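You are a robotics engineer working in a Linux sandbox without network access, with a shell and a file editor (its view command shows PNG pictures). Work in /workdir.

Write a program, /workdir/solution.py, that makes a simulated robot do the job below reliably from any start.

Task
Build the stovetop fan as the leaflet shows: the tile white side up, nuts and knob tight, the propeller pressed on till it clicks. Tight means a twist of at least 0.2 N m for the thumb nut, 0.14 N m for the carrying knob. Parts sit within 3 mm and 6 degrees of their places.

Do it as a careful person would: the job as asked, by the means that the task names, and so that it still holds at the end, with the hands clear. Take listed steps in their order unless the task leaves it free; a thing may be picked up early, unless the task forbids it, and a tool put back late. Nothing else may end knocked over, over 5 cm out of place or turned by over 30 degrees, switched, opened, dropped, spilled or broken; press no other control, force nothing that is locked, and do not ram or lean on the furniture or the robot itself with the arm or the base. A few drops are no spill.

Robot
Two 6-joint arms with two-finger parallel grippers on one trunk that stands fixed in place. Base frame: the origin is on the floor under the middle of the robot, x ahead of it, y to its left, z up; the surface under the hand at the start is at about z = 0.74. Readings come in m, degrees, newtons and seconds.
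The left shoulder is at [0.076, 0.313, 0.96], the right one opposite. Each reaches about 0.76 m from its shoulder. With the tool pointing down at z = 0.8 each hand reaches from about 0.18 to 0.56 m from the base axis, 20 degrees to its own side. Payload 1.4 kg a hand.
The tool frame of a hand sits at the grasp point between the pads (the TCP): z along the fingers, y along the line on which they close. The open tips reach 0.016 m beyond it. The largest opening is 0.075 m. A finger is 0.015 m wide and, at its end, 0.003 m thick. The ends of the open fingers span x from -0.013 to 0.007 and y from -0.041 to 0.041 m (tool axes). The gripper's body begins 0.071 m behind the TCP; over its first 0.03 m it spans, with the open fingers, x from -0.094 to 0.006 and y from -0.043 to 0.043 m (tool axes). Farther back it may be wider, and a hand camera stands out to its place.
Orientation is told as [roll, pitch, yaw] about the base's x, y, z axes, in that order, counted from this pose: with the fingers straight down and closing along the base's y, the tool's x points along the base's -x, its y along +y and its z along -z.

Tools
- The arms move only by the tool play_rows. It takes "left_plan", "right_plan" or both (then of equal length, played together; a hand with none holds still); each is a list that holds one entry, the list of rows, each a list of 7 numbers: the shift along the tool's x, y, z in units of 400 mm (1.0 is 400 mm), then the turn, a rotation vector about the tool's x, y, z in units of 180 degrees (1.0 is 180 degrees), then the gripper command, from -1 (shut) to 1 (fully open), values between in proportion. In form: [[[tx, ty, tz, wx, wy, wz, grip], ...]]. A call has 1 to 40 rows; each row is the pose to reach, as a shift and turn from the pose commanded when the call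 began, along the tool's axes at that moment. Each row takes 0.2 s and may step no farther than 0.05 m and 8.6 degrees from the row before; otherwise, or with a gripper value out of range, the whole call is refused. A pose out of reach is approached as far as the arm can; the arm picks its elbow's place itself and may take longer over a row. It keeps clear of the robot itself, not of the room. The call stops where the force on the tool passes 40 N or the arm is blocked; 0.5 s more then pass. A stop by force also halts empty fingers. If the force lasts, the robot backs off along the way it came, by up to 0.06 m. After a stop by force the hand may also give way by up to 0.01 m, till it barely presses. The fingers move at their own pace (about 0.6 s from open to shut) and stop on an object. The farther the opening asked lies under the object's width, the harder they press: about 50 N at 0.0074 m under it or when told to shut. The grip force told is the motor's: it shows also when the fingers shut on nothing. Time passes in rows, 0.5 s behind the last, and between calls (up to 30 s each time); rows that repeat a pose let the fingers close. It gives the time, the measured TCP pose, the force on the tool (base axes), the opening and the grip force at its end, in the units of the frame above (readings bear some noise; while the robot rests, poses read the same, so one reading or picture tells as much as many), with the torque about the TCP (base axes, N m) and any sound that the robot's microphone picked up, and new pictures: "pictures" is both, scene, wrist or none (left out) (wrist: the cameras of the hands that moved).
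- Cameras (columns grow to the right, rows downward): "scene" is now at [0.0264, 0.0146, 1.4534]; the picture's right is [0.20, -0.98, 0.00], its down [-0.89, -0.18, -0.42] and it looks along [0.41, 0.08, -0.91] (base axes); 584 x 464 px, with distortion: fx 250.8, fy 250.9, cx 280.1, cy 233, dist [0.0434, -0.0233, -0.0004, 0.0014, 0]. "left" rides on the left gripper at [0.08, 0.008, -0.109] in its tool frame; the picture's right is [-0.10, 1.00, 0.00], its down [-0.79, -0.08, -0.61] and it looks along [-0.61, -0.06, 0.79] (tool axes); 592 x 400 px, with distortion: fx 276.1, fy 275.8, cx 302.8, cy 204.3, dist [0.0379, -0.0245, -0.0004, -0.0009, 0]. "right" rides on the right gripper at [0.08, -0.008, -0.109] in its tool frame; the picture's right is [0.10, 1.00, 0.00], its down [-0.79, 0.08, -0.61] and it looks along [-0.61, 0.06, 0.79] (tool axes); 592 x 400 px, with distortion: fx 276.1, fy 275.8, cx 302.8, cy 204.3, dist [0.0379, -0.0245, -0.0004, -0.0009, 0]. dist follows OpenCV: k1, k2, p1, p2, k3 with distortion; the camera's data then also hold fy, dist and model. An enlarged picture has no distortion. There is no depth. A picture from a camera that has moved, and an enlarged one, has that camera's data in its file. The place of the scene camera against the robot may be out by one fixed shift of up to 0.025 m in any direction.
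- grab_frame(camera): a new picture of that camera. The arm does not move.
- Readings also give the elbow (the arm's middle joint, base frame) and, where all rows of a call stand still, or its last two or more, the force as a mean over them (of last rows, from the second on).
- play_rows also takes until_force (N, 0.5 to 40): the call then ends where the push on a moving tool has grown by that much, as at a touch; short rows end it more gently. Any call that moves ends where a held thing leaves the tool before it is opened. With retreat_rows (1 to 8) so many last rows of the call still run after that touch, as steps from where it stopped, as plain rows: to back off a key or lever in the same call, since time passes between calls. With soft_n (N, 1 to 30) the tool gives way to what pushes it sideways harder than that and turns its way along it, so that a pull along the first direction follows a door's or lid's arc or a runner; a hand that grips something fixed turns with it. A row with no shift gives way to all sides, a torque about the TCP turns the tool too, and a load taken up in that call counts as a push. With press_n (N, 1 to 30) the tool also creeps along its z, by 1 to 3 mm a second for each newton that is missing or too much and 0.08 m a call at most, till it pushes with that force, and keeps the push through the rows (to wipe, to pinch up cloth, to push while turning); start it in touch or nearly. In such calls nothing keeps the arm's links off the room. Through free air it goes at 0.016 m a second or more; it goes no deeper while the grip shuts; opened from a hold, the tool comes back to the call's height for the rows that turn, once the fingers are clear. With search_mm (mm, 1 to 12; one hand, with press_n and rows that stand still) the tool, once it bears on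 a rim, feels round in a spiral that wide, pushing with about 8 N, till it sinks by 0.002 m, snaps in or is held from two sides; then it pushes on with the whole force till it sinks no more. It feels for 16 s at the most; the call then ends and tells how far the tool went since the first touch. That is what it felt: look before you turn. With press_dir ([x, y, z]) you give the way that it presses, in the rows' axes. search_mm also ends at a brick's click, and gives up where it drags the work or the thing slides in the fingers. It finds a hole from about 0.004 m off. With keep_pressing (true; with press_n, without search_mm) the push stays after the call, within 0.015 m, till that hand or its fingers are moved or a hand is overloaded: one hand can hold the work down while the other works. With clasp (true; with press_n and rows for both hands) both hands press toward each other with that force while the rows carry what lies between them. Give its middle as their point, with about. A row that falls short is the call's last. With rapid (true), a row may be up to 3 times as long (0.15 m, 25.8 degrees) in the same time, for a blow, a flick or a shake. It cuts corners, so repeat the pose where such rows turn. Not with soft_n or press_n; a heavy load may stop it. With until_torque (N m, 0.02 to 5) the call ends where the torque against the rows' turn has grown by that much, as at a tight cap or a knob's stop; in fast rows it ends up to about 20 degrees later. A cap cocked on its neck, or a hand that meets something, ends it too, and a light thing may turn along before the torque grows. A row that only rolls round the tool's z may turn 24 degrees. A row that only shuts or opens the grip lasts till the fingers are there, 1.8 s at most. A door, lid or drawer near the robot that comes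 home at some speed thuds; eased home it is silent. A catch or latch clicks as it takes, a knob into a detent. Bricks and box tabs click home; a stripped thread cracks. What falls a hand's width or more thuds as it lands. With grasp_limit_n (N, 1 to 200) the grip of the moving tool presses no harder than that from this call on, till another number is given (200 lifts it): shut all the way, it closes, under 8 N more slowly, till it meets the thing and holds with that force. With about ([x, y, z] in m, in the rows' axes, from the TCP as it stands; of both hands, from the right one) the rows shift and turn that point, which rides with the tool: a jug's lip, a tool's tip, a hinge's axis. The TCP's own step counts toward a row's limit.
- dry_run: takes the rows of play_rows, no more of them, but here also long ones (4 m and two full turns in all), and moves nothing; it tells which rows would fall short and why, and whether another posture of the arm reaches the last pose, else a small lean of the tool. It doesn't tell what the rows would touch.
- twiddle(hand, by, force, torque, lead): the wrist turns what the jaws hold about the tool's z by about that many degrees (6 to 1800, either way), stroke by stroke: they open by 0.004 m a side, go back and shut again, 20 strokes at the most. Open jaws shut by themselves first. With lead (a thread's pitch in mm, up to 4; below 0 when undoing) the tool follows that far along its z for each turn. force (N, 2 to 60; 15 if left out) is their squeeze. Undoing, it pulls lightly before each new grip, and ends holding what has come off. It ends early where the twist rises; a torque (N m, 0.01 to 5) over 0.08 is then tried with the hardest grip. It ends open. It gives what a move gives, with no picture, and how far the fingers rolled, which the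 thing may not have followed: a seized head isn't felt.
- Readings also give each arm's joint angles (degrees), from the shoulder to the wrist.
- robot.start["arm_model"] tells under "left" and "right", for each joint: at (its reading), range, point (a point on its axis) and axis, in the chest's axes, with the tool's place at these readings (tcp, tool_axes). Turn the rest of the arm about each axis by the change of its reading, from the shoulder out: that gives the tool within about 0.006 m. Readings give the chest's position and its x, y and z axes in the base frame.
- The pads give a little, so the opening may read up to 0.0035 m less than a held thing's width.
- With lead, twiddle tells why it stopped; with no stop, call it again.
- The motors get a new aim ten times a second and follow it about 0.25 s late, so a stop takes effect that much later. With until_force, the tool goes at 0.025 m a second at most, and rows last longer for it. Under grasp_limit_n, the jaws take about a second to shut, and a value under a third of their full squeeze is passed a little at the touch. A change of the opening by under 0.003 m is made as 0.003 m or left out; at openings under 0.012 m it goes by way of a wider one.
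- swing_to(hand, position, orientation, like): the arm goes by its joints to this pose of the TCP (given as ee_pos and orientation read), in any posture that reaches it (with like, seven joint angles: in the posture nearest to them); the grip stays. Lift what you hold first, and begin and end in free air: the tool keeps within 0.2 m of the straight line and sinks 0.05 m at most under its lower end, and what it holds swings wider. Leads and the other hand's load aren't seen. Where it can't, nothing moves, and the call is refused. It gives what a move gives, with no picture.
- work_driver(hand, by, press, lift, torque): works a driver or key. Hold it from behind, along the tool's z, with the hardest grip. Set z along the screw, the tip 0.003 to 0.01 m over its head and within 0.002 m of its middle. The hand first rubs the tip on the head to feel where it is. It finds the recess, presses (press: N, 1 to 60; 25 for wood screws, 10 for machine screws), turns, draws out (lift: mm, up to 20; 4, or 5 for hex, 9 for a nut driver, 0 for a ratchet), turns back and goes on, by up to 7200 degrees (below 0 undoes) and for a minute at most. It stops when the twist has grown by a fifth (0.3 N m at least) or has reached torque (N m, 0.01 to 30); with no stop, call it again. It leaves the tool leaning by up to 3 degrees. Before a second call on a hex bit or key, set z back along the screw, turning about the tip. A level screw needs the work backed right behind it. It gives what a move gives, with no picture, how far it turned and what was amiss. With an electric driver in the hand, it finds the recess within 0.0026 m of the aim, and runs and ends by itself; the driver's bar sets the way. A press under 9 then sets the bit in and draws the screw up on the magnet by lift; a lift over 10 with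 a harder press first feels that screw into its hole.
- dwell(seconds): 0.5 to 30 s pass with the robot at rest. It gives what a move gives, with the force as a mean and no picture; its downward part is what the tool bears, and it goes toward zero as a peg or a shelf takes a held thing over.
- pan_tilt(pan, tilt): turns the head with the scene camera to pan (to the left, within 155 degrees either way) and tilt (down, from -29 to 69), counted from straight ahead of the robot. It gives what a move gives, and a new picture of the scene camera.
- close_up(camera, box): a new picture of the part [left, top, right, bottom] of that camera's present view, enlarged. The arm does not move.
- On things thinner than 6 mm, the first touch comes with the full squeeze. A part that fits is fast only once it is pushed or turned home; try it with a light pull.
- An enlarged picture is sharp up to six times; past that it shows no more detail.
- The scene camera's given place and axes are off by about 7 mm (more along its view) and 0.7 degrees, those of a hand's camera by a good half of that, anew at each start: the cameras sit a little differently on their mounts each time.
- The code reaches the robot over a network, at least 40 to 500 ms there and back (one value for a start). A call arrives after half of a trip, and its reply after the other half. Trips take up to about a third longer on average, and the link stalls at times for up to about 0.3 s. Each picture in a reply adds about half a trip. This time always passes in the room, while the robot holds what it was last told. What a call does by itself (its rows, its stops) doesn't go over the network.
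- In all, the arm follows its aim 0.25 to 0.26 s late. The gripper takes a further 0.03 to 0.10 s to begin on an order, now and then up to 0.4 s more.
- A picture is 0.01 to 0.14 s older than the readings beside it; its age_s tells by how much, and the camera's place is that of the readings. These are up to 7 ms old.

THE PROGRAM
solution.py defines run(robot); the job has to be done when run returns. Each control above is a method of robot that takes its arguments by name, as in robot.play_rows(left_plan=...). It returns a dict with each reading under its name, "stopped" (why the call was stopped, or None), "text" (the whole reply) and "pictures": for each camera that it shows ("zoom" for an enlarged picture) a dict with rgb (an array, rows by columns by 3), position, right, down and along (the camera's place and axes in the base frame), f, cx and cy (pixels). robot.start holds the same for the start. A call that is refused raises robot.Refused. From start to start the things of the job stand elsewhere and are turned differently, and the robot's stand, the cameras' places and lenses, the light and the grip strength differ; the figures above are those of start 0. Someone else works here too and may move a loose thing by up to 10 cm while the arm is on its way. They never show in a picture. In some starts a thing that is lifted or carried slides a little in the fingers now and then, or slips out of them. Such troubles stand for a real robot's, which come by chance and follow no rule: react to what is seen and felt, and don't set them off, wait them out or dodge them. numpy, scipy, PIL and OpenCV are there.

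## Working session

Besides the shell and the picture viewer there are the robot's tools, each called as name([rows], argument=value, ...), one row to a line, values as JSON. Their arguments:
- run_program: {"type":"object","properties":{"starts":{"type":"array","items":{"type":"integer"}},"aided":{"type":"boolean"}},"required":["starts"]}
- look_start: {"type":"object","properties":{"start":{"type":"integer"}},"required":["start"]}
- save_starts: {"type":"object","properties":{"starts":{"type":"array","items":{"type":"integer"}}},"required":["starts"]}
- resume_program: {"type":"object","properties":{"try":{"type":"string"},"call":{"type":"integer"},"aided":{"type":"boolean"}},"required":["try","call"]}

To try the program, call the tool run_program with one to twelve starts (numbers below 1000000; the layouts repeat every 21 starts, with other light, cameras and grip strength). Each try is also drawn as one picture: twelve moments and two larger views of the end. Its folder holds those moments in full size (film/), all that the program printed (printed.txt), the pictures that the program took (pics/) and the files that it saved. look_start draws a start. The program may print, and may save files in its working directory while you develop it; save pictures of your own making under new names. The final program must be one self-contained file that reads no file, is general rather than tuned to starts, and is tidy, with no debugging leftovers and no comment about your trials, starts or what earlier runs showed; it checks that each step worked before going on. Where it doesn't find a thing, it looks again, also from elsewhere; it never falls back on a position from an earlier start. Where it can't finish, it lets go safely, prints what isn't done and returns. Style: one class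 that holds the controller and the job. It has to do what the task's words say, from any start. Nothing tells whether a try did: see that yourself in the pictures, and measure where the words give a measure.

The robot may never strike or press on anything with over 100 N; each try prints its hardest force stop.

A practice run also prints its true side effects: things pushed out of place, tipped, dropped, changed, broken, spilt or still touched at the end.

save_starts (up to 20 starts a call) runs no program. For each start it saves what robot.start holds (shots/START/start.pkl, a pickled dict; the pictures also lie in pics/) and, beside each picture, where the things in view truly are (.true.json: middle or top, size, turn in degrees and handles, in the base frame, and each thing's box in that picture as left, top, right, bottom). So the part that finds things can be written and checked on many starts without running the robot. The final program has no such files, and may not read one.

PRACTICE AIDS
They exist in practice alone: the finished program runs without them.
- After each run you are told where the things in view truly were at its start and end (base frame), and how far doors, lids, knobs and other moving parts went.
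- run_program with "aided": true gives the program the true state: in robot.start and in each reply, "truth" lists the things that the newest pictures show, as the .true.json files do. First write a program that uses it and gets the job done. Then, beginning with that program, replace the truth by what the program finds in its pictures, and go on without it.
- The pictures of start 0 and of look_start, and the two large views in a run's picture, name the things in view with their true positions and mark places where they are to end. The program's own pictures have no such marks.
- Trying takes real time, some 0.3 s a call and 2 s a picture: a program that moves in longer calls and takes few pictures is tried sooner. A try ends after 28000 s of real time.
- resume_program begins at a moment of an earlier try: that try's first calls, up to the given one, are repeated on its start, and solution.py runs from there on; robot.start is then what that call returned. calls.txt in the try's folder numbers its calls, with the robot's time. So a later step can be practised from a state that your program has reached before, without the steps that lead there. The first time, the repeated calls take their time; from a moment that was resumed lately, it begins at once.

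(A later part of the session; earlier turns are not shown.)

```bash
cd /workdir; ls runs | tail -5; ls runs/079_start37 | head -30; grep -v "  fit \|    mv \|WATCH" runs/079_start37/log.txt | grep -v "SQUEEZE [0-9.]* None" | cut -c1-220 | head -150
```

```text
077_start118
077_start119
077_start120
078_start37
079_start37
calls.txt
film
film.png
fits
fits.pkl
kd.pkl
log.txt
mv.pkl
pics
printed.txt
s12.pkl
solution.py
x1475_clicked.jpg
x1496_levered.jpg
[1305 0s] ANCHOR
[1306 2242s] ANCHOR
[1307 2242s] STEP 12 the propeller and the last checks cpu 1
[1324 2270s] PICK propeller ('right', 0, 50) [ 728.4  -296.91]
[1347 2309s] PICK propeller ('right', 90, -10) [ 541.1  -280.94]
[1444 2400s] TAKE_HOLD block
[1465 2433s] CLICK_HOME propeller
[1472 2452s] ODD play_rows {'heard': 'snap'}
[1472 2452s] SQUEEZE 28 snap [ -6.6 -21.7  -0.1] [ 4.4 22.6  1.8] [-30.8   3.7  97.3]
[1476 2460s] LEVER [1. 0. 0.] 3 True [0.2 0.4 0.5] [ 0.06  0.02 -0.08] [-0.1  1.9  1.1  2.6 -0.2  0.2]
[1477 2462s] LEVER [1. 0. 0.] -3 True [-3.6  1.9  1.2] [ 0.28 -0.12 -0.84] [ 0.4 -0.6  0.9 -2.4  0.7  1.2]
[1478 2466s] LEVER [1. 0. 0.] 6 True [0.2 0.7 0.2] [-0.03  0.08  0.2 ] [1.7 3.4 0.5 5.4 0.1 0.4]
[1479 2470s] LEVER [1. 0. 0.] -6 True [-2.5  2.7  0.4] [ 0.25 -0.13 -0.75] [ 0.1 -0.9  0.5 -5.4  1.1  1.3]
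[1480 2475s] LEVER [1. 0. 0.] 9 True [ 0.3 -3.1  1.9] [-0.24  0.07  0.49] [ 0.4  5.4  0.8  7.7 -0.4  0. ]
[1481 2480s] LEVER [1. 0. 0.] -9 True [-1.4 -1.4  2. ] [ 0.19 -0.06 -0.58] [-0.2 -0.9 -1.3 -8.8  0.7  1.5]
[1482 2487s] LEVER [1. 0. 0.] 13 True [ 0.6 -3.5  2.8] [-0.12  0.05  0.62] [ 1.7  6.8 -0.2 11.1  0.1  0.2]
[1483 2495s] LEVER [1. 0. 0.] -13 True [-2.2 -0.1  1.7] [ 0.13 -0.08 -0.49] [ -0.3  -0.9  -1.6 -12.6   1.1   1.5]
[1485 2502s] LEVER [0. 0. 1.] 3 True [-2.3 -5.8  2.4] [ 0.03 -0.11  0.12] [ 1.9  3.  -2.  -0.5 -0.2  3.2]
[1486 2504s] LEVER [0. 0. 1.] -3 True [-0.5 -4.1  3.6] [ 0.05  0.21 -0.07] [ 0.6  3.2 -2.2 -0.3  0.2 -0.4]
[1487 2506s] LEVER [0. 0. 1.] 6 True [-0.5 -4.9  1.9] [-0.01 -0.13  0.09] [ 1.2  3.2 -2.2 -1.  -0.2  6.2]
[1488 2508s] LEVER [0. 0. 1.] -6 True [-1.9 -1.7  2.9] [ 0.15  0.2  -0.31] [ 1.   2.4 -2.3 -0.3  0.  -3.4]
[1489 2511s] LEVER [0. 0. 1.] 9 True [-0.3 -2.8  1.8] [ 0.04 -0.16  0.05] [ 1.3  3.2 -2.3 -1.  -0.2  9.3]
[1490 2514s] LEVER [0. 0. 1.] -9 True [-1.7 -1.8  2.3] [ 0.15  0.2  -0.24] [ 1.4  2.5 -2.2 -0.1  0.2 -6.2]
[1491 2517s] LEVER [0. 0. 1.] 13 True [-0.9 -3.5  0.9] [ 0.02 -0.27  0.13] [ 1.8  3.9 -2.4 -0.7  0.  12.8]
[1492 2521s] LEVER [0. 0. 1.] -13 True [-1.4 -2.5  1.9] [ 0.14  0.19 -0.18] [  3.    1.8  -2.3  -0.1   0.4 -10.2]
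[1509 2549s] MEASURE propeller [-0.7  -1.    0.1   1.92 -1.17  6.44]
[1509 2549s] RETIGHTEN
[1561 2623s] TIGHTEN right 7 (0.43,) 0.5 T [0.48 0.52] fan [350.55  21.04] -44.1 hand [  1.15  -1.19   0.65 -27.41]
[1595 2667s] TIGHTEN right 8 (0.43,) 0.45 T [0.42 0.49] fan [343.97  21.2 ] -44.8 hand [ -1.2    2.33  -2.65 -33.29]
[1603 2685s] MEASURE propeller [-0.91 -0.52 -0.32  1.83 -0.52  3.38]
[1604 2685s] TRUE the propeller and the last checks [0.33, 0.009, 0.791] -45.0 therm 1,-59,15 y151 t0 | tile -1,-1,79 y-90 t0 | block 1,-4,134 y0 t0 | motor 1,-47,138 y0 t92 | space -61,-0,79 y-155 t0 | nut -60,-1,98 y14
[1604 2685s] checkpoint s12
[1604 2685s] DONE cpu 67
[1608 2698s] TRUE end [0.33, 0.009, 0.791] -45.0 therm 1,-59,15 y151 t0 | tile -1,-1,79 y-90 t0 | block 1,-4,134 y0 t0 | motor 1,-47,138 y0 t92 | space -61,-0,79 y-155 t0 | nut -60,-1,98 y147 t0 | nut 61,-0,98 y-140 t0 |
```

```bash
cd /workdir; cat mk.sh; wc -l src/*; cat src/o_z_pressing.py src/p_job.py
```

```text
#!/bin/bash
cd /workdir; python3 - "$@" <<'P'
import sys,glob
parts=[open(f).read().rstrip('\n') for f in sorted(glob.glob('src/*.py'))]
out=''
for p in parts: out+=('' if not out else '\n\n' if p.startswith('    ') else '\n\n\n')+p
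open('built.py','w').write(out+'\n')
for f in sys.argv[1:]: out+='\n\n\n'+open(f).read()
open('solution.py','w').write(out.rstrip('\n')+'\n')
P
    77 src/a_geometry.py
   144 src/b_shapes.py
   154 src/c_parts.py
   224 src/d_vision.py
    78 src/e_arms.py
   107 src/f_gripper.py
   255 src/k_motion.py
   259 src/l_looking.py
   266 src/m_handling.py
   244 src/n_fitting.py
    96 src/o_a_screwing.py
   119 src/o_z_pressing.py
   148 src/p_job.py
  2171 total
    # ------------------------------------------------------------ the propeller

    def shove(self, goal):
        """Slides the fan over the table to this pose, by its fins or else by its plate, unless it is about there."""
        fan, off = self.foot, to_twist(inv(self.foot.pose) @ goal)
        if np.hypot(*off[:2]) < 35 and abs(off[5]) < 15:
            return
        part, seat = (self.block, self.seats["block"]) if "block" in self.seats else (fan, np.eye(4))
        ways = [way for way in self.ways(part, (0, 20)) if part is fan or way.azimuth % 180]
        ways = [way for way in self.usable(part, fan.pose @ seat, ways, 2, 100)
                if joint_margin(self.joints(self.arms[way.side], goal @ seat @ grasp(part.kind, way))) > 8]
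        if not ways:
            raise Setback("no hand can move the fan")
        arm, tool = self.arms[ways[0].side], seat @ grasp(part.kind, ways[0])
        riders = [(rider, inv(fan.pose) @ rider.pose) for rider in self.parts if rider.fitted and rider is not fan]
        self.park(self.other(arm))
        self.grip(arm, OPEN)
        self.travel(arm, fan.pose @ shift(z=50) @ tool)
        self.look_at_fan(arm, apply(tool, part.kind.pad), 15)
        self.slide(arm, fan.pose @ tool, free=False)
        self.straddle(arm, part, tool)
        self.grip(arm, 0)
        self.slide(arm, upright(goal, fan.pose[2, 3]) @ inv(upright(fan.pose)) @ self.tool(arm), .3, False)
        fan.pose = upright(self.tool(arm) @ inv(tool), fan.pose[2, 3])
        for rider, place in riders:
            rider.pose = fan.pose @ place
        self.let_go(arm, OPEN)
        self.slide(arm, shift(z=50) @ self.tool(arm))
        self.look_at_fan(arm, apply(tool, part.kind.pad), 15)

    def take_hold(self, arm, part, point, azimuth, rolls=(0,)):
        """Grips a part at this point of the fan, with a nearly level tool that points toward the azimuth."""
        fan = self.foot
        tools = [shift(*point) @ pointing(azimuth, tilt) @ turn(Z, roll) @ shift(*-part.kind.pad)
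                 for tilt in (80, 70, 60) for roll in rolls]
        tool = max(tools, key=lambda tool: min(10, joint_margin(self.joints(arm, fan.pose @ tool))))
        self.grip(arm, part.kind.opening)
        self.travel(arm, fan.pose @ shift(*apply(turn(Z, azimuth), [-40, 0, 0])) @ tool)
        self.look_at_fan(arm, tool[:3, 3], 15)
        self.slide(arm, fan.pose @ tool, free=False)
        self.straddle(arm, part, tool)
        self.grip(arm, 0)
        if abs(arm.width - part.kind.width) > 5:
            raise Setback(f"the fingers do not hold the {part.name}")

    def thread_on(self, arm, seat, rise):
        """Steers the held part onto its shaft, as far as it slides freely."""
        point, pushes = arm.load.in_hand[:3, 3], 0
        self.slide(arm, self.hand_for(arm, seat @ shift(z=rise + 7)))
        for _ in range(60):
            x, y, z = self.watch(arm, seat)[:3, 3]
            pushes += z < rise - 1.3
            if z < 3.5 or pushes > 5:
                return
            axes = (self.foot.pose @ seat)[:3, :3]
            weights = np.diag([1, 1, .45, .32, .32, .1]) @ np.kron(np.eye(2), axes.T)
            if pushes or np.hypot(x, y) < np.interp(z - rise, (-.5, .5, 3, 13), (1.5, .9, .9, 6)):
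                goal = shift(*-axes @ [x, y + .5 * bool(pushes), 4]) @ self.tool(arm)
            else:
                goal = self.hand_for(arm, seat @ shift(z=max(z, rise + 2.5)))
            self.nudge(arm, goal, point, weights, z > rise + 4, LEVEL_SCATTER)
        raise Setback(f"the {arm.load.name} does not go on its shaft")

    def squeeze(self, stances, force):
        """Both hands push toward each other along the fan's axis, from these joint angles."""
        plans = {}
        for arm, sign in ((self.front, 1), (self.rear, -1)):
            self.bear(arm, sign * force * self.foot.pose[:3, 1] - 2 * Z, [0, 0, 10])
            aim = within_limits(stances[arm.side] + self.allowance(arm, arm.q))
            plans[arm.side + "_plan"] = [self.rows(arm, [*np.linspace(arm.aim, aim, 9)[1:], aim, aim], [0] * 10)]
            arm.aim = aim
        reply = self.call("play_rows", **plans)
        if reply["stopped"]:
            for arm in self.arms.values():
                arm.aim, arm.adrift = arm.q, True
        return reply

    def click_home(self, part):
        """Presses the part between both hands, harder and harder till it clicks, and opens the fingers
        round it. If it leaves its catch as they open, they take it again."""
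        for _ in range(3):
            stances = {side: arm.q for side, arm in self.arms.items()}
            for force in range(4, 57, 4):
                if self.squeeze(stances, force)["stopped"] or self.latched:
                    break
            clicked = self.latched
            for share in (.5, 0):
                self.squeeze(stances, force * share)
            if not clicked:
                raise Setback(f"the {part.name} does not click")
            self.let_go(self.front, part.kind.opening)
            if self.latched:
                return
            print(f"setback: the {part.name} has left its catch")
            self.grip(self.front, 0)
        raise Setback(f"the {part.name} does not stay in its catch")

    def press_on(self, part, seat):
        """One hand holds the fins, and the other presses the part on its shaft till it stays in its catch."""
        fan, front, rear = self.foot, self.front, self.rear
        if part.fitted:
            self.park(rear)
            self.take_hold(front, part, apply(seat, part.kind.grip), 90, (0, -30, 30))
        else:
            self.bring(part, seat, 12, (-10, -20), [front.side], 14)
            self.post(rear, apply(seat, [0, 0, 16]), (25, 35, 15), (40,), 290)
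            self.enlist(self.head, apply(seat, [0, 0, 16]))
            self.watch(front, seat, 15)
            self.thread_on(front, seat, 11.8)
            fan.pose, self.viewers, self.latched = rear.fan, [], False
        self.take_hold(rear, self.block, [0, 18, seat[2, 3]], -90)
        self.click_home(part)
        if front.load is not None:
            self.release(front, part.kind.opening)
        self.let_go(rear, OPEN)
        for arm in (front, rear):
            self.slide(arm, self.tool(arm) @ shift(z=-40))
        self.park(rear)
        return front
    # ------------------------------------------------------------ the job

    def get_ready(self):
        """Finds out where the cameras and the tools truly are, and where the parts lie."""
        for arm in self.arms.values():
            self.find_mount(arm)
        self.cameras["scene"] = make_picture(self.call("pan_tilt", pan=0, tilt=55)["pictures"]["scene"])
        self.survey()
        if self.foot.pose is None:
            self.search(self.foot)
        self.calibrate()
        self.survey()

    def choose(self, name):
        """The loose part of that name that lies on the fan already, or else nearest to it."""
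        def distance(part):
            return np.inf if part.pose is None else np.linalg.norm((part.pose - self.foot.pose)[:2, 3])

        return min((part for part in self.parts if part.name == name), key=distance)

    def review(self, part, seat, travel):
        """After a setback: looks whether a part that was let go on the fan, or may be lost, sits in its place."""
        seat = seat @ shift(z=travel / 2)
        error = self.measure(None, part, seat)
        part.pose, part.fitted = (None, False) if error is None else (self.foot.pose @ seat @ error, True)
        return self.is_home(part, error, travel / 2)

    def fit(self, name, seat, place, *details, torque=0, site=SITE):
        """Places a part of that name by the given means, tightens it if it has a thread, checks it, and
        counts it to the fan from then on."""
        fan, part, arm, travel = self.foot, self.choose(name), None, THREAD if torque else 0
        doubtful = part.fitted or part.pose is None or self.setbacks % 4 == 3
        if not (doubtful and self.review(part, seat, travel)):
            self.shove(site)
            if not part.fitted:
                self.make_ready(part)
            part.height, part.twist = travel, 0
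            arm = place(part, seat @ shift(z=travel), *details)
            if torque:
                self.confirm(arm, part, seat @ shift(z=travel))
        if torque:
            arm = self.screw_down(part, seat, torque)
        self.seats[name] = self.confirm(arm, part, seat)
        fan.shape = union(fan.shape, moved(part.shape, self.seats[name]))
        self.parts = [other for other in self.parts if other is not part]
        self.screwed += [(part, seat, torque)] * bool(torque)

    def retighten(self, count):
        """Tries so many of the parts that were screwed on first, as later work may have eased them."""
        self.shove(SITE)
        for part, seat, torque in self.screwed[:count]:
            self.screw_down(part, seat, torque)

    def finish(self):
        """Presses the propeller on, tries the nuts once more, and checks that the propeller has stayed on."""
        fan, part, seat = self.foot, self.choose("propeller"), self.seats["motor"] @ shift(0, -31.5, 15) @ turn(X, 90)
        before = fan.shape, self.parts
        self.fit("propeller", seat, self.press_on, site=ABEAM)
        fan.shape = union(fan.shape, moved(PROPELLER_ROOM, seat))
        try:
            self.retighten(2)
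        finally:    # till it has been seen again, it counts as a part by itself
            (fan.shape, self.parts), part.pose = before, fan.pose @ self.seats["propeller"]
        self.confirm(None, part, seat)

    def steps(self):
        """The leaflet's steps, by name."""
        def spacer(x):
            self.fit("spacer", shift(x, 0, 74), self.insert, 29, (0, 10, 20))

        def block():
            self.fit("block", shift(0, 0, 84), self.insert, 19, (0, 10, 20), [self.rear.side])

        def nut(x):
            self.fit("nut", shift(x, 0, 90.6), self.insert, 7, (30, 35, 40), [self.front.side], 2.5, torque=.43)

        def knob():
            self.fit("knob", self.seats["block"] @ shift(z=91.5), self.insert, 3.2, (0, 10, 15), SIDES, 2.5, torque=.34)

        def motor():
            self.fit("motor", self.seats["block"] @ shift(0, -26.4, 39.6), self.slot_in, 28.2, (40, 45))

        return {
            "finding the parts": self.get_ready,
            "the foot": self.set_up_foot,
            "the thermometer": lambda: self.fit("thermometer", shift(0, -58, 8), self.lean_in, 5, (35, 40), 7, 1, -Y),
            "the tile": lambda: self.fit("tile", shift(0, 0, 73.4), self.lean_in, 2.9, (0, 10, 20), 4.5, -3.5),
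            "the first spacer": lambda: spacer(60),
            "the second spacer": lambda: spacer(-60),
            "the finned block": block,
            "the first thumb nut": lambda: nut(-60),
            "the second thumb nut": lambda: nut(60),
            "the check of the first nut": lambda: self.retighten(1),
            "the knob": knob,
            "the motor": motor,
            "the propeller and the last checks": self.finish,
        }

    def free_hands(self):
        """Puts down what the hands hold, and draws them back."""
        self.viewers = []
        for arm in self.arms.values():
            part = arm.load
            self.ease(arm)
            if part is not None and arm.width < 3:
                part.pose, part.hand, arm.load, arm.sag = None, None, None, arm.bare_sag
        for arm in sorted(self.arms.values(), key=lambda arm: arm.load is None):
            if arm.load is not None:
                self.slide(arm, shift(*35 * (self.tool(arm) @ arm.load.in_hand)[:3, 2]) @ self.tool(arm), free=False)
            elif self.room(arm)(arm.q) < 20 or self.tool(arm)[2, 3] < TABLE + 120:
                self.grip(arm, min(OPEN, arm.width + 12))
                self.withdraw(arm)
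        for arm in self.arms.values():
            if arm.load is not None:
                self.park(self.other(arm))
                self.put(arm.load, self.plan_hop(arm.load, [arm.load.way])[1])

    def attempt(self, task):
        """Does a task; after a setback, frees the hands, looks round and tries again. Tells whether it worked."""
        for self.setbacks in range(8):
            try:
                if self.setbacks:
                    self.free_hands()
                    self.survey()
                task()
                return True
            except (Setback, self.robot.Refused, *MISHAPS) as setback:
                print(f"setback: {setback}")
                self.fallen.add(self.handled)
        return False

    def clear_away(self):
        self.free_hands()
        for arm in self.arms.values():
            self.park(arm)

    def build(self):
        left = self.steps()
        for name, step in list(left.items()):
            if not self.attempt(step):
                break
            del left[name]
        self.attempt(self.clear_away)
        print("not done: " + ", ".join(left) if left else "the fan is built")


def run(robot):
    FanBuilder(robot).build()
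```

```bash
cd /workdir; cp solution.py tmp/dev_p_build.py; ./mk.sh; cat dev_p.py; echo ------; cat runs/079_start37/printed.txt | cut -c1-200 | tail -20; echo -----; grep -n -i "pop\|snap" runs/079_start37/log.txt runs/079_start37/calls.txt | cut -c1-200 | tail; echo ----; awk -F'[][ ]' '$2>=1493 && $2<=1512' runs/079_start37/log.txt | cut -c1-200 | head -60
```

```text
def shot(b,tag):
    p=b.zoom('scene',apply(b.foot.pose,[[0,-62,138]]),32);cv2.imwrite(f'x{SPY.n:04d}_{tag}.jpg',p['image'][:,:,::-1].clip(0,255).astype(np.uint8))
_let=FanBuilder.let_go;N=[0]
def lever(b):
    f=b.front;T=b.tool(f);pad=shift(0,0,11)
    for ax in (X,Z):
        for a in (3,-3,6,-6,9,-9,13,-13):
            b.slide(f,T@pad@turn(ax,a)@inv(pad),.4,False);L('LEVER',ax,a,b.latched,f.force,f.torque,np.round(to_twist(inv(T)@b.tool(f)),1))
            if not b.latched: break
        b.slide(f,T,.4,False)
        if not b.latched: return
def let_go(b,arm,opening):
    if arm is b.front and arm.load is not None and arm.load.name=='propeller' and b.latched and N[0]<2:
        N[0]+=1;shot(b,'clicked');lever(b);_let(b,arm,opening);shot(b,'levered')
        if N[0]==2:
            b.release(arm,opening);raise Setback('staged')
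        return
    _let(b,arm,opening)
FanBuilder.let_go=let_go
_search2=FanBuilder.search
def search(b,p):
    raise KeyboardInterrupt if N.append(0) or len(N)>2 else Setback('no search')
FanBuilder.search=search
@guarded
def run(robot):
    b=begin(robot,'074_start37/s11.pkl');b.note(robot.start)
    for a in b.arms.values(): a.aim=a.q;b.anchor(a)
    try: whole(b,12)
    except KeyboardInterrupt: print('gave up')
------
DONE
-----
runs/079_start37/log.txt:156:[1472 2452s] ODD play_rows {'heard': 'snap'}
runs/079_start37/log.txt:157:[1472 2452s] SQUEEZE 28 snap [ -6.6 -21.7  -0.1] [ 4.4 22.6  1.8] [-30.8   3.7  97.3]
----
[1493 2523s]     mv r propeller d [-0.2 -0.5 -2.   1.9 -0.4 10.7] err [-0.22 -0.74  0.34  2.3  -0.06 -1.31] mm [-2.7 -2.6 -2.5] F [-1.3 -2.4  0.5] sag [-0.   0.5  0.4 -0.   0.3 -0.1]
[1501 2532s]     mv r  d [-7.6 -5.7  2.2 11.  -6.9 -8.1] err [-0.02 -0.29 -0.57  0.98  0.09 -0.41] mm [2.5 0.1 1.8] F [ 0.  -0.3  1.1] sag [ 0.  -0.2  0.5 -0.   0.2 -0. ]
[1502 2535s]     mv l  d [ -6.    0.6  -6.   20.8  -1.4 -16.5] err [ 0.1   0.01 -0.05  0.3   0.4   0.  ] mm [-0.8  0.2 -0.9] F [-1.   0.4 -0.3] sag [ 0.   0.4  0.  -0.   0.4  0.2]
[1503 2542s]     mv l  d [-70.7 -36.2  10.1  21.2  69.3  84.5] err [-0.11 -0.89  0.1   0.04 -0.54 -0.47] mm [ 0.5 -0.9  2.6] F [ 0.  -0.4  0.4] sag [-0.  -0.1  0.1  0.   0.1 -0. ]
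[1505 2542s]   fit fan q=0.65 at [377.57  37.05 735.84] yaw -8.6 tilt 0.2 d [ 0.92  4.27 -3.52  0.19 -0.04  1.11]
[1506 2548s]     mv r  d [ 29.9 -26.6 -11.2  59.1  69.2  46.5] err [ 0.08  0.78  0.61 -0.59 -0.09  0.03] mm [-2.2 -0.8 -6.4] F [-0.8  0.3 -1.4] sag [ 0.   0.2  0.8 -0.3  0.2 -0. ]
[1509 2549s]   fit fan q=0.59 at [376.25  36.37 737.18] yaw -8.3 tilt 0.3 d [-1.21 -0.87  1.34 -0.15  0.07  0.29]
[1509 2549s]   fit fan q=0.59 at [376.25  36.37 737.19] yaw -8.3 tilt 0.3 d [-1.21 -0.87  1.35 -0.29  0.16  0.29]
[1509 2549s]   fit propeller q=0.63 at [ -0.19 -57.43 137.42] yaw -1.6 tilt 92.2 d [-0.7  -1.    0.1   1.92 -1.17  6.44]
[1509 2549s] MEASURE propeller [-0.7  -1.    0.1   1.92 -1.17  6.44]
[1509 2549s] RETIGHTEN
[1511 2561s]     mv r  d [  4.7  45.7 -79.7  57.3 -10.8 -33.8] err [-0.26 -0.08 -0.7   0.64  0.28  0.56] mm [ 1.6 -2.   3.7] F [-0.5 -0.4 -0.2] sag [ 0.   0.2  0.4 -0.   0.2 -0. ]
```

```bash
cd /workdir; diff -r src_v9 src
```

```text
diff -r src_v9/k_motion.py src/k_motion.py
32a33
>         self.latched = False    # the propeller's catch snaps as it takes and pops as it gives
59a61,62
>         sounds = reply.get("heard") or ""
>         self.latched = (self.latched or "snap" in sounds) and "pop" not in sounds
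diff -r src_v9/n_fitting.py src/n_fitting.py
232a233,236
>     def is_home(self, part, error, travel=0):
>         """Whether a part that was seen this far off its seat sits in it, and in its catch if it has one."""
>         return error is not None and is_seated(part.kind, error, travel) and (self.latched or part.name != "propeller")
> 
238c242
<         if error is None or not is_seated(part.kind, error):
---
>         if not self.is_home(part, error):
diff -r src_v9/o_z_pressing.py src/o_z_pressing.py
14a15
>         riders = [(rider, inv(fan.pose) @ rider.pose) for rider in self.parts if rider.fitted and rider is not fan]
23a25,26
>         for rider, place in riders:
>             rider.pose = fan.pose @ place
28,31c31,35
<     def brace(self, arm, seat):
<         """Grips the fins from behind, in line with this seat."""
<         fan, block = self.foot, self.block
<         tools = [shift(0, 18, seat[2, 3]) @ pointing(-90, tilt) @ shift(*-block.kind.pad) for tilt in (80, 70, 60)]
---
>     def take_hold(self, arm, part, point, azimuth, rolls=(0,)):
>         """Grips a part at this point of the fan, with a nearly level tool that points toward the azimuth."""
>         fan = self.foot
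>         tools = [shift(*point) @ pointing(azimuth, tilt) @ turn(Z, roll) @ shift(*-part.kind.pad)
>                  for tilt in (80, 70, 60) for roll in rolls]
33,34c37,38
<         self.grip(arm, OPEN)
<         self.travel(arm, fan.pose @ shift(y=40) @ tool)
---
>         self.grip(arm, part.kind.opening)
>         self.travel(arm, fan.pose @ shift(*apply(turn(Z, azimuth), [-40, 0, 0])) @ tool)
37c41
<         self.straddle(arm, block, tool)
---
>         self.straddle(arm, part, tool)
39,40c43,44
<         if abs(arm.width - block.kind.width) > 5:
<             raise Setback("the fingers do not hold the fins")
---
>         if abs(arm.width - part.kind.width) > 5:
>             raise Setback(f"the fingers do not hold the {part.name}")
73a78,97
>     def click_home(self, part):
>         """Presses the part between both hands, harder and harder till it clicks, and opens the fingers
>         round it. If it leaves its catch as they open, they take it again."""
>         for _ in range(3):
>             stances = {side: arm.q for side, arm in self.arms.items()}
>             for force in range(4, 57, 4):
>                 if self.squeeze(stances, force)["stopped"] or self.latched:
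>                     break
>             clicked = self.latched
>             for share in (.5, 0):
>                 self.squeeze(stances, force * share)
>             if not clicked:
>                 raise Setback(f"the {part.name} does not click")
>             self.let_go(self.front, part.kind.opening)
>             if self.latched:
>                 return
>             print(f"setback: the {part.name} has left its catch")
>             self.grip(self.front, 0)
>         raise Setback(f"the {part.name} does not stay in its catch")
> 
75c99
<         """One hand holds the fins, and the other presses the part on its shaft, harder and harder till it clicks."""
---
>         """One hand holds the fins, and the other presses the part on its shaft till it stays in its catch."""
77,93c101,114
<         self.bring(part, seat, 12, (-10, -20), [front.side], 14)
<         self.post(rear, apply(seat, [0, 0, 16]), (25, 35, 15), (40,), 290)
<         self.enlist(self.head, apply(seat, [0, 0, 16]))
<         self.watch(front, seat, 15)
<         self.thread_on(front, seat, 11.8)
<         fan.pose, self.viewers = rear.fan, []
<         self.brace(rear, seat)
<         stances = {side: arm.q for side, arm in self.arms.items()}
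<         for force in range(4, 57, 4):
<             reply = self.squeeze(stances, force)
<             if reply.get("heard") or reply["stopped"]:
<                 break
<         for share in (.5, 0):
<             self.squeeze(stances, force * share)
<         if not reply.get("heard"):
<             raise Setback(f"the {part.name} does not click")
<         self.release(front, part.kind.opening)
---
>         if part.fitted:
>             self.park(rear)
>             self.take_hold(front, part, apply(seat, part.kind.grip), 90, (0, -30, 30))
>         else:
>             self.bring(part, seat, 12, (-10, -20), [front.side], 14)
>             self.post(rear, apply(seat, [0, 0, 16]), (25, 35, 15), (40,), 290)
>             self.enlist(self.head, apply(seat, [0, 0, 16]))
>             self.watch(front, seat, 15)
>             self.thread_on(front, seat, 11.8)
>             fan.pose, self.viewers, self.latched = rear.fan, [], False
>         self.take_hold(rear, self.block, [0, 18, seat[2, 3]], -90)
>         self.click_home(part)
>         if front.load is not None:
>             self.release(front, part.kind.opening)
diff -r src_v9/p_job.py src/p_job.py
26c26
<         return part.fitted and is_seated(part.kind, error, travel / 2)
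---
>         return self.is_home(part, error, travel / 2)
53a54,65
>     def finish(self):
>         """Presses the propeller on, tries the nuts once more, and checks that the propeller has stayed on."""
>         fan, part, seat = self.foot, self.choose("propeller"), self.seats["motor"] @ shift(0, -31.5, 15) @ turn(X, 90)
>         before = fan.shape, self.parts
>         self.fit("propeller", seat, self.press_on, site=ABEAM)
>         fan.shape = union(fan.shape, moved(PROPELLER_ROOM, seat))
>         try:
>             self.retighten(2)
>         finally:    # till it has been seen again, it counts as a part by itself
>             (fan.shape, self.parts), part.pose = before, fan.pose @ self.seats["propeller"]
>         self.confirm(None, part, seat)
> 
71,74d82
<         def propeller():
<             self.fit("propeller", self.seats["motor"] @ shift(0, -31.5, 15) @ turn(X, 90), self.press_on, site=ABEAM)
<             self.foot.shape = union(self.foot.shape, moved(PROPELLER_ROOM, self.seats["propeller"]))
< 
88,89c96
<             "the propeller": propeller,
<             "the last check of the nuts": lambda: self.retighten(2),
---
>             "the propeller and the last checks": self.finish,
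```

```bash
cd /workdir; grep -l "pop" runs/*/log.txt runs/*/calls.txt runs/*/printed.txt 2>/dev/null; grep -n "pop\|snap" runs/*/log.txt | grep "pop" | cut -c1-200; echo; tail -30 runs/079_start37/log.txt | cut -c1-220; echo; tail -5 runs/079_start37/calls.txt | cut -c1-250; echo; cat devlib.py
```

```text
runs/071_start6/log.txt
runs/074_start37/log.txt
runs/078_start37/log.txt
runs/071_start6/log.txt:1793:[1891 3119s] ODD play_rows {'heard': 'pop'}
runs/074_start37/log.txt:1211:[1466 2448s] ODD play_rows {'heard': 'pop'}
runs/078_start37/log.txt:214:[1547 2613s] ODD play_rows {'heard': 'pop'}
runs/078_start37/log.txt:215:[1547 2613s] SQUEEZE -24 pop [-0.7  0.1  1.1] [-1.7 -3.8  4.7] [-35.5 -26.4 176.8]

[1567 2639s]   fit fan q=0.77 at [347.03  20.44 739.63] yaw -45.2 tilt 0.6 d [-2.11 -2.89 -2.29 -0.33  0.54 -1.09]
[1568 2644s]     mv r  d [-0.3  1.   4.4 -4.8 -0.3  1.8] err [ 0.15 -0.1  -0.1   0.09 -0.14 -0.05] mm [-0.7  1.4  1.3] F [-0.7 -0.7  0. ] sag [-0.   0.2  0.7 -0.1  0.2 -0.1]
[1570 2644s]   fit fan q=0.66 at [347.36  21.84 739.68] yaw -45.0 tilt 0.6 d [-0.76  1.22  0.04  0.33  0.05  0.16]
[1572 2647s]     mv r  d [-0.2 -2.7  4.9 -2.4  0.  14.9] err [ 0.23  0.55 -1.22  0.68 -0.03 -0.32] mm [0.9 2.7 1.2] F [2.6 1.1 0. ] sag [-0.   0.2  0.7 -0.1  0.2 -0.1]
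[1574 2647s]   fit fan q=0.58 at [347.42  22.41 739.64] yaw -44.8 tilt 0.6 d [-0.37  0.44 -0.05  0.1   0.04  0.25]
[1575 2651s]     mv r  d [  0.6   5.5  -9.2   3.6  -0.1 -34.1] err [-0.02 -0.04 -0.44  0.07 -0.17  0.53] mm [1.7 1.8 2.1] F [0.9 1.  0. ] sag [-0.   0.2  0.7 -0.1  0.2 -0.1]
[1577 2651s]   fit fan q=0.66 at [343.79  22.23 739.62] yaw -44.7 tilt 1.2 d [-2.45 -2.69 -0.04 -0.59  0.42  0.14]
[1578 2653s]     mv r  d [ 0.   0.   0.8  0.  -0.5 -0.7] err [-0.02 -0.06 -0.71  0.01  0.12  0.13] mm [3.4 1.7 3. ] F [0.6 0.5 0.8] sag [-0.   0.2  0.7 -0.1  0.2 -0.1]
[1580 2653s]   fit fan q=0.67 at [343.64  21.92 739.67] yaw -44.7 tilt 1.2 d [ 0.1  -0.32  0.05 -0.06 -0.01 -0.07]
[1581 2656s]     mv r  d [ 0.   0.   0.8  0.  -0.2 -0.3] err [ 0.03  0.02 -0.82  0.09  0.06  0.05] mm [3.1 2.2 3. ] F [ 0.1 -0.6 -0.1] sag [-0.   0.2  0.7 -0.1  0.2 -0.1]
[1583 2656s]   fit fan q=0.67 at [343.73  21.81 739.77] yaw -44.7 tilt 1.1 d [ 0.15 -0.01  0.09 -0.   -0.1   0.  ]
[1584 2658s]     mv r  d [0.  0.  0.8 0.  0.  0. ] err [ 0.04 -0.   -0.76  0.11 -0.02  0.02] mm [2.6 2.2 3. ] F [-1.7 -2.8 -1.5] sag [-0.   0.2  0.7 -0.1  0.2 -0.1]
[1586 2658s]   fit fan q=0.67 at [343.39  21.69 739.8 ] yaw -44.7 tilt 1.1 d [-0.16 -0.33  0.03 -0.07  0.   -0.  ]
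[1587 2660s]     mv r  d [0.  0.  0.8 0.  0.  0. ] err [-0.07 -0.05 -0.69  0.01 -0.03  0.02] mm [3.3 1.7 3. ] F [-1.8 -1.9 -1.1] sag [-0.   0.2  0.7 -0.1  0.2 -0.1]
[1589 2660s]   fit fan q=0.67 at [343.97  21.2  739.73] yaw -44.8 tilt 1.1 d [ 0.75  0.06 -0.06  0.02 -0.03 -0.1 ]
[1595 2667s] TIGHTEN right 8 (0.43,) 0.45 T [0.42 0.49] fan [343.97  21.2 ] -44.8 hand [ -1.2    2.33  -2.65 -33.29]
[1596 2669s]     mv r  d [ 0.  -1.2 -3.8  4.9  0.   0. ] err [ 0.02  0.17  0.11 -0.59 -0.06 -0.07] mm [ 1.2  1.1 -1.8] F [-0.5 -0.5 -0.1] sag [-0.   0.2  0.7 -0.3  0.2 -0.1]
[1597 2676s]     mv r  d [ 13.  -57.4  65.4 -37.3   0.2 -62.1] err [-0.03  1.06 -0.94  0.56 -0.14  0.89] mm [ 0.6  2.  -0.2] F [ 0.7  1.2 -1.2] sag [-0.   0.7  0.2  0.   0.2 -0.1]
[1600 2677s]   fit fan q=0.61 at [350.01  20.37 736.75] yaw -44.6 tilt 0.2 d [ 4.91  3.7  -2.86  0.53 -0.76  0.23]
[1600 2677s]   fit fan q=0.61 at [350.01  20.37 736.75] yaw -44.6 tilt 0.2 d [ 4.87  3.67 -2.98 -0.09  0.15  0.23]
[1601 2685s]     mv r  d [ 25.8  17.  -10.3  10.6  39.1  71.3] err [-0.27 -0.21  0.19 -0.45 -0.98 -0.51] mm [-1.   0.8 -0.7] F [-0.4 -0.3 -2.4] sag [-0.2  0.6  0.3 -0.2 -0.3 -0.4]
[1603 2685s]   fit fan q=0.64 at [348.77  22.47 740.25] yaw -44.8 tilt 0.4 d [-2.37  0.62  3.49  0.31  0.13 -0.16]
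[1603 2685s]   fit fan q=0.64 at [348.77  22.47 740.25] yaw -44.8 tilt 0.4 d [-2.36  0.63  3.5   0.22  0.28 -0.16]
[1603 2685s]   fit propeller q=0.61 at [ -0.51 -57.01 137.76] yaw -0.8 tilt 91.9 d [-0.91 -0.52 -0.32  1.83 -0.52  3.38]
[1603 2685s] MEASURE propeller [-0.91 -0.52 -0.32  1.83 -0.52  3.38]
[1604 2685s] TRUE the propeller and the last checks [0.33, 0.009, 0.791] -45.0 therm 1,-59,15 y151 t0 | tile -1,-1,79 y-90 t0 | block 1,-4,134 y0 t0 | motor 1,-47,138 y0 t92 | space -61,-0,79 y-155 t0 | nut -60,-1,98 y14
[1604 2685s] checkpoint s12
[1604 2685s] DONE cpu 67
[1607 2698s]     mv r  d [-133.1  -14.6   -2.4   19.7  -37.4  -70.5] err [ 1.   -0.23 -0.34  0.81  0.99  1.84] mm [1.  2.8 2.3] F [ 1.9 -1.2 -0.1] sag [-0.2  0.5  0.2  0.2 -0.3 -0.4]
[1608 2698s] TRUE end [0.33, 0.009, 0.791] -45.0 therm 1,-59,15 y151 t0 | tile -1,-1,79 y-90 t0 | block 1,-4,134 y0 t0 | motor 1,-47,138 y0 t92 | space -61,-0,79 y-155 t0 | nut -60,-1,98 y147 t0 | nut 61,-0,98 y-140 t0 |

1604 2688.8 s grab_frame
1605 2689.7 s play_rows
1606 2690.6 s play_rows
1607 2698.4 s play_rows
1608 2698.6 s grab_frame

import pickle,os
np.set_printoptions(precision=2,suppress=True,linewidth=200)
def truth_pose(t):
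    n=t['name'].split()[-1]; c=np.array(t['centre'])*1000
    return standing(c[0],c[1],t['yaw'])@shift(*{'foot':(0,18.5,0),'block':(0,3.5,0),'motor':(0,21.5,0)}.get(n,(0,0,0)))
def small(p): return {k:(np.clip(np.rint(v),0,255).astype(np.uint8) if k=='image' else v) for k,v in p.items() if isinstance(k,str)}
def draw(pic,shape,pose,blockers=(),g=.7,a=None):
    if a is None: a=cv2.LUT(cv2.cvtColor(cv2.convertScaleAbs(pic['image']),cv2.COLOR_RGB2BGR),(255*(np.arange(256)/255.)**g).astype(np.uint8))
    e=visible_edges(shape,pose,pic,blockers)
    if len(e['index']):
      e['spread']=np.hypot(.6,.15*e['scale']);e['offset'],e['merit']=edge_candidates(pic,e,4);gap,tr=match_edges(e,e['pixel'],e['spread'])
      for u,t in zip(e['pixel'],tr): cv2.circle(a,tuple(np.rint(u*16).astype(int)),12,(0,255,0) if t>.4 else (0,0,255),-1,cv2.LINE_AA,4)
    return a
class Spy:
    """wraps the robot: counts calls, logs"""
    def __init__(s,robot,n=0): s._r=robot;s.n=n;s.start=robot.start;s.Refused=robot.Refused;s.t=0;s.truth=None;s.log=open('log.txt','w',buffering=1)
    def __getattr__(s,name):
        f=getattr(s._r,name)
        def g(**k):
            s.n+=1;r=f(**k);s.t=r.get('time',s.t);s.last=r
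            if r.get('truth'): s.truth=r['truth']
            odd=[x for x in r if not x.startswith(('taken','left_','right_','chest','head','time','stopped','text','pictures','truth')) and 'times; it has' not in x and 'joints allow' not in x and x!='stops so far']
            if odd: L('ODD',name,{x:r[x] for x in odd})
            if r.get('stopped') or name in('twiddle',) or 'press_n' in k: L(name,{a:b for a,b in k.items() if 'plan' not in a},'->',' | '.join(l for l in r['text'].split('\n') if not l.startswith(('left_','right_','chest','head','time','left joints','right joints')))[:600])
            return r
        return g
SPY=None
def L(*a):
    print(f'[{SPY.n} {SPY.t:.0f}s]',*a,file=SPY.log)
_search,_fit=search_pose,fit_pose
def named(shape): return next((n+'-'*i for n in LYING for i,k in enumerate(LYING[n]) if k.shape is shape),'fan' if len(shape['point'])>300 else 'fing')
DEPTH=[0];FITS=[]
def record(shape,pictures,blockers,pose,q,guess):
    d=to_twist(inv(guess)@pose);L(f'  fit {named(shape)} q={q:.2f} at',pose[:3,3],f'yaw {heading(pose[:3,0]):.1f} tilt {angle_between(pose[:3,2],Z):.1f} d',d)
    os.makedirs('fits',exist_ok=True)
    for i,p in enumerate(pictures): cv2.imwrite(f'fits/{SPY.n:04d}_{named(shape)}{i}.jpg',draw(p,shape,pose,blockers),[1,88])
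    if q<.5 and len(FITS)<150: FITS.append(dict(n=SPY.n,name=named(shape),shape=shape,pose=pose,q=q,blockers=blockers,guess=guess,pics=[dict(small(p),image=cv2.imencode('.jpg',small(p)['image'],[1,97])[1]) for p in pictures]))
def search_pose(shape,guesses,pictures,stiffness,blockers=(),*a,**k):
    DEPTH[0]+=1;pose,q=_search(shape,guesses,pictures,stiffness,blockers,*a,**k);DEPTH[0]-=1
    record(shape,pictures,blockers,pose,q,guesses[len(guesses)//2]);return pose,q
def fit_pose(shape,pose0,pictures,stiffness,blockers=(),*a,**k):
    pose,q=_fit(shape,pose0,pictures,stiffness,blockers,*a,**k)
    if not DEPTH[0]: record(shape,pictures,blockers,pose,q,pose0)
    return pose,q
_note=FanBuilder.note
def note(s,r):
    _note(s,r)
    for side,a in s.arms.items():
        if side+'_ft_force' in r: a.force=np.array(r[side+'_ft_force'])
FanBuilder.note=note
_follow=FanBuilder.follow;MV=[]
def follow(s,arm,path,*a,**k):
    q0=arm.q;s0=arm.sag;r=_follow(s,arm,path,*a,**k);e=arm.q-path[-1];MV.append((SPY.n,arm.side,q0,[q0,*path][-2],path[-1],arm.q,s0,arm.strain,arm.load.name if arm.load else '',a,k))
    L(f'    mv {arm.side[0]} {arm.load.name if arm.load else ""} d',np.round(path[-1]-q0,1),'err',e,'mm',np.round((forward(arm.side,arm.q)-forward(arm.side,path[-1]))[:3,3],1),'F',arm.force,'sag',np.round(arm.sag,1));return r
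FanBuilder.follow=follow
_watch=FanBuilder.watch
def watch(s,arm,seat,*a,**k):
    r=_watch(s,arm,seat,*a,**k);L('WATCH',arm.load.name,r[:3,3],'tilt',np.round(np.degrees(r[:2,2]),1),f'yaw {heading(r[:3,0]):.1f} q {arm.load.clarity:.2f} fan',np.round(s.foot.pose[:3,3],1),np.round(np.degrees(s.foot.pose[2,:2]),1));return r
FanBuilder.watch=watch
def part(b,name): return next(p for p in b.parts if p.name==name)
def begin(robot,ck=None):
    global SPY
    SPY=Spy(robot)
    if ck is None: return FanBuilder(SPY)
    b=FanBuilder.__new__(FanBuilder);d=pickle.load(open('/workdir/runs/'+ck,'rb'));SPY.n=d.pop('_n');b.__dict__.update(d);b.robot=SPY
    for p in b.parts:
        p.kind=LYING[p.name][getattr(p,"lie",0)]
        if hasattr(p,'way'): p.way=Way(*p.way)
        if p is not b.foot or len(b.parts)==11: p.shape=p.kind.shape
    if not hasattr(b,'seats'): b.seats={'block':shift(-.8,0,84),'motor':shift(-.4,-25.5,123.6)}
    if not hasattr(b,'block'): b.block=SimpleNamespace(name='block',kind=KINDS['block'],shape=KINDS['block'].shape,pose=None,hand=None,fitted=True)
    b.setbacks=0;b.handled=None;b.latched=getattr(b,'latched',False)
    if not hasattr(b,'screwed'): b.screwed=[]
    for p,_,_ in b.screwed: p.kind=KINDS[p.name];p.way=None
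    if not hasattr(b,"fallen"): b.fallen=set()
    if not hasattr(b,'viewers'): b.viewers=[];b.head=SimpleNamespace(side='scene')
    b.block.kind=KINDS['block']
    if hasattr(b.block,'way'): b.block.way=Way(*b.block.way)
    for a in b.arms.values():
        if not hasattr(a,'adrift'): a.adrift=False
        if not hasattr(a,'looks'): a.looks=1
        if not hasattr(a,'strain'): a.strain=np.zeros(6)
    return b
def save(b,name):
    d={k:v for k,v in b.__dict__.items() if k!='robot'};d['_n']=SPY.n;d['cameras']={n:{k:v for k,v in c.items() if k in('pose','f','centre','size','hands')} for n,c in b.cameras.items()}
    for p in b.parts: p.lie=next((i for i,k in enumerate(LYING[p.name]) if k is p.kind),0)
    W=[(p,p.way) for p in b.parts+[b.block]+[s[0] for s in b.screwed] if getattr(p,'way',None)]
    for p,w in W: p.way=tuple(w)
    pickle.dump(d,open(f'{name}.pkl','wb'))
    for p,w in W: p.way=w
    L('checkpoint',name)
def guarded(f):
    def run(robot):
        import traceback
        try: f(robot)
        except Exception as e: L(traceback.format_exc());print('EXC',repr(e)[:200])
        pickle.dump(FITS,open('fits.pkl','wb'));pickle.dump(KD,open('kd.pkl','wb'));pickle.dump(MV,open('mv.pkl','wb'))
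    return run
def stereo(b,arms,t,guess,tag=''):
    pics=[];keep=b.foot.pose
    for a in arms:
        b.foot.pose=keep
        p=b.look_at_fan(a,guess[:3,3],15 if not hasattr(a,'seen') else 4);a.seen=1
        pics.append(dict(p,pose=keep@inv(b.foot.pose)@p['pose']))
    b.foot.pose=keep
    P,q=fit_pose(t.shape,keep@guess,pics,leeway([5,5,5,5,5,5]),b.blockers([t]),3)
    R=inv(keep)@P;L('STEREO',tag,R[:3,3],'tilt',np.round(np.degrees(R[:2,2]),1),f'yaw {heading(R[:3,0]):.1f} q {q:.2f}');return R
def snap(b,o,pt,r=22):
    pic=b.zoom(o.side,apply(b.foot.pose,[pt]),r);cv2.imwrite(f'side{SPY.n:04d}.png',(255*(pic['image'][::-1,::-1,::-1].clip(0,255)/255)**.7).astype(np.uint8))
_send=FanBuilder.send;KD=[]
def send(s,arm,aims,*a,**k):
    r=_send(s,arm,aims,*a,**k);KD.append((SPY.n,arm.side,arm.aim,arm.q,arm.force,arm.torque,arm.load.name if arm.load else '',SPY.last.get(arm.side+'_grasp_force'),arm.width));return r
FanBuilder.send=send
_measure=FanBuilder.measure
def measure(s,arm,p,seat):
    r=_measure(s,arm,p,seat);L('MEASURE',p.name,None if r is None else to_twist(r));return r
FanBuilder.measure=measure
_pick=FanBuilder.pick
def pick(s,p,way):
    L('PICK',p.name,tuple(way),p.pose[:2,3]);return _pick(s,p,way)
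FanBuilder.pick=pick
def trace(name):
    f=getattr(FanBuilder,name)
    def g(s,*a,**k):
        L(name.upper(),*[x.name for x in a if hasattr(x,'kind')]);return f(s,*a,**k)
    setattr(FanBuilder,name,g)
for n in('tip_over','examine','make_reachable','draw_nearer','search','review','take_hold','click_home','anchor','retighten'): trace(n)
_squeeze=FanBuilder.squeeze
def squeeze(s,st,force):
    r=_squeeze(s,st,force);L('SQUEEZE',force,r.get('heard'),s.front.force,s.rear.force,np.round(apply(inv(s.tool(s.rear)),s.tool(s.front)[:3,3]),1));return r
FanBuilder.squeeze=squeeze
def print(*a,**k):
    import builtins
    if SPY and str(a[0]).startswith('setback'):
        import sys,traceback
        e=sys.exc_info()[1]
        if e is None: return L(*a)
        L(*a,'@','/'.join(f.name for f in traceback.extract_tb(e.__traceback__)[-6:] if f.name!='g'))
        if not isinstance(e,Setback): L(traceback.format_exc())
    else: builtins.print(*a,**k)

_twist=FanBuilder.twist;TW=[]
def twist(s,arm):
    r=_twist(s,arm);TW.append(r);return r
FanBuilder.twist=twist
def logged(name):
    f=getattr(FanBuilder,name)
    def g(s,arm,p,sw,*a):
        TW.clear();r=f(s,arm,p,sw,*a);L(name.upper(),arm.side,len(sw),a,round(p.twist,2),'T',np.array(TW),'fan',s.foot.pose[:2,3],f'{heading(s.foot.pose[:3,0]):.1f} hand',to_twist(inv(s.foot.pose@sw[-1])@s.tool(arm))[[0,1,2,5]]);return r
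    setattr(FanBuilder,name,g)
logged('run_down');logged('tighten')

def tru(b,tag=''):
    if not b.robot.start.get('truth'): return
    b.call('grab_frame',camera='scene')
    foot=next((t for t in SPY.truth if t['name'].endswith('foot')),None)
    if foot is None: return
    F=truth_pose(foot);o=[]
    for t in SPY.truth:
        c=apply(inv(F),np.array(t['centre'])*1000)
        if np.linalg.norm(c[:2])<100 and t is not foot: o.append(f"{t['name'].split()[-1][:5]} {c[0]:.0f},{c[1]:.0f},{c[2]:.0f} y{wrap(t['yaw']-foot['yaw']):.0f} t{t['tilt']}")
    L('TRUE',tag,foot['centre'],foot['yaw'],' | '.join(o))
def whole(b,first=0,last=99):
    import time
    steps=list(b.steps().items())
    for k,(name,step) in enumerate(steps):
        if not first<=k<=last: continue
        L('STEP',k,name,f'cpu {time.process_time():.0f}')
        ok=b.attempt(step)
        tru(b,name)
        if k==0 and ok: L('offsets',[a.offsets for a in b.arms.values()],[p.name for p in b.parts if p.pose is None])
        if not ok: print('FAILED',name);L('FAILED',name);break
        save(b,f's{k}')
    else: print('DONE');L('DONE',f'cpu {time.process_time():.0f}')
    if last==99: b.attempt(b.clear_away);tru(b,'end')
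def knock(b,p,target):
    """dev only: tips an upright or lying part so that it lies as target"""
    import copy
    cur=p.kind
    # rotate cur's frame about Z so that a forward quarter turn gives target (up to yaw)
    for yaw in range(0,360,90):
        R=turn(Y,90)@turn(Z,yaw)@cur.rest@inv(target.rest)
        if R[2,2]>.97: break
    else: raise Exception('no quarter turn')
    k=tipped(KINDS[p.name],turn(Z,yaw)@cur.rest,target,cur.period if cur.period<360 else 360)
    if cur.onto is None: k.floor=cur.floor
    b.lay(p,k,p.pose@cur.rest@inv(k.rest));b.tip_over(p)
```

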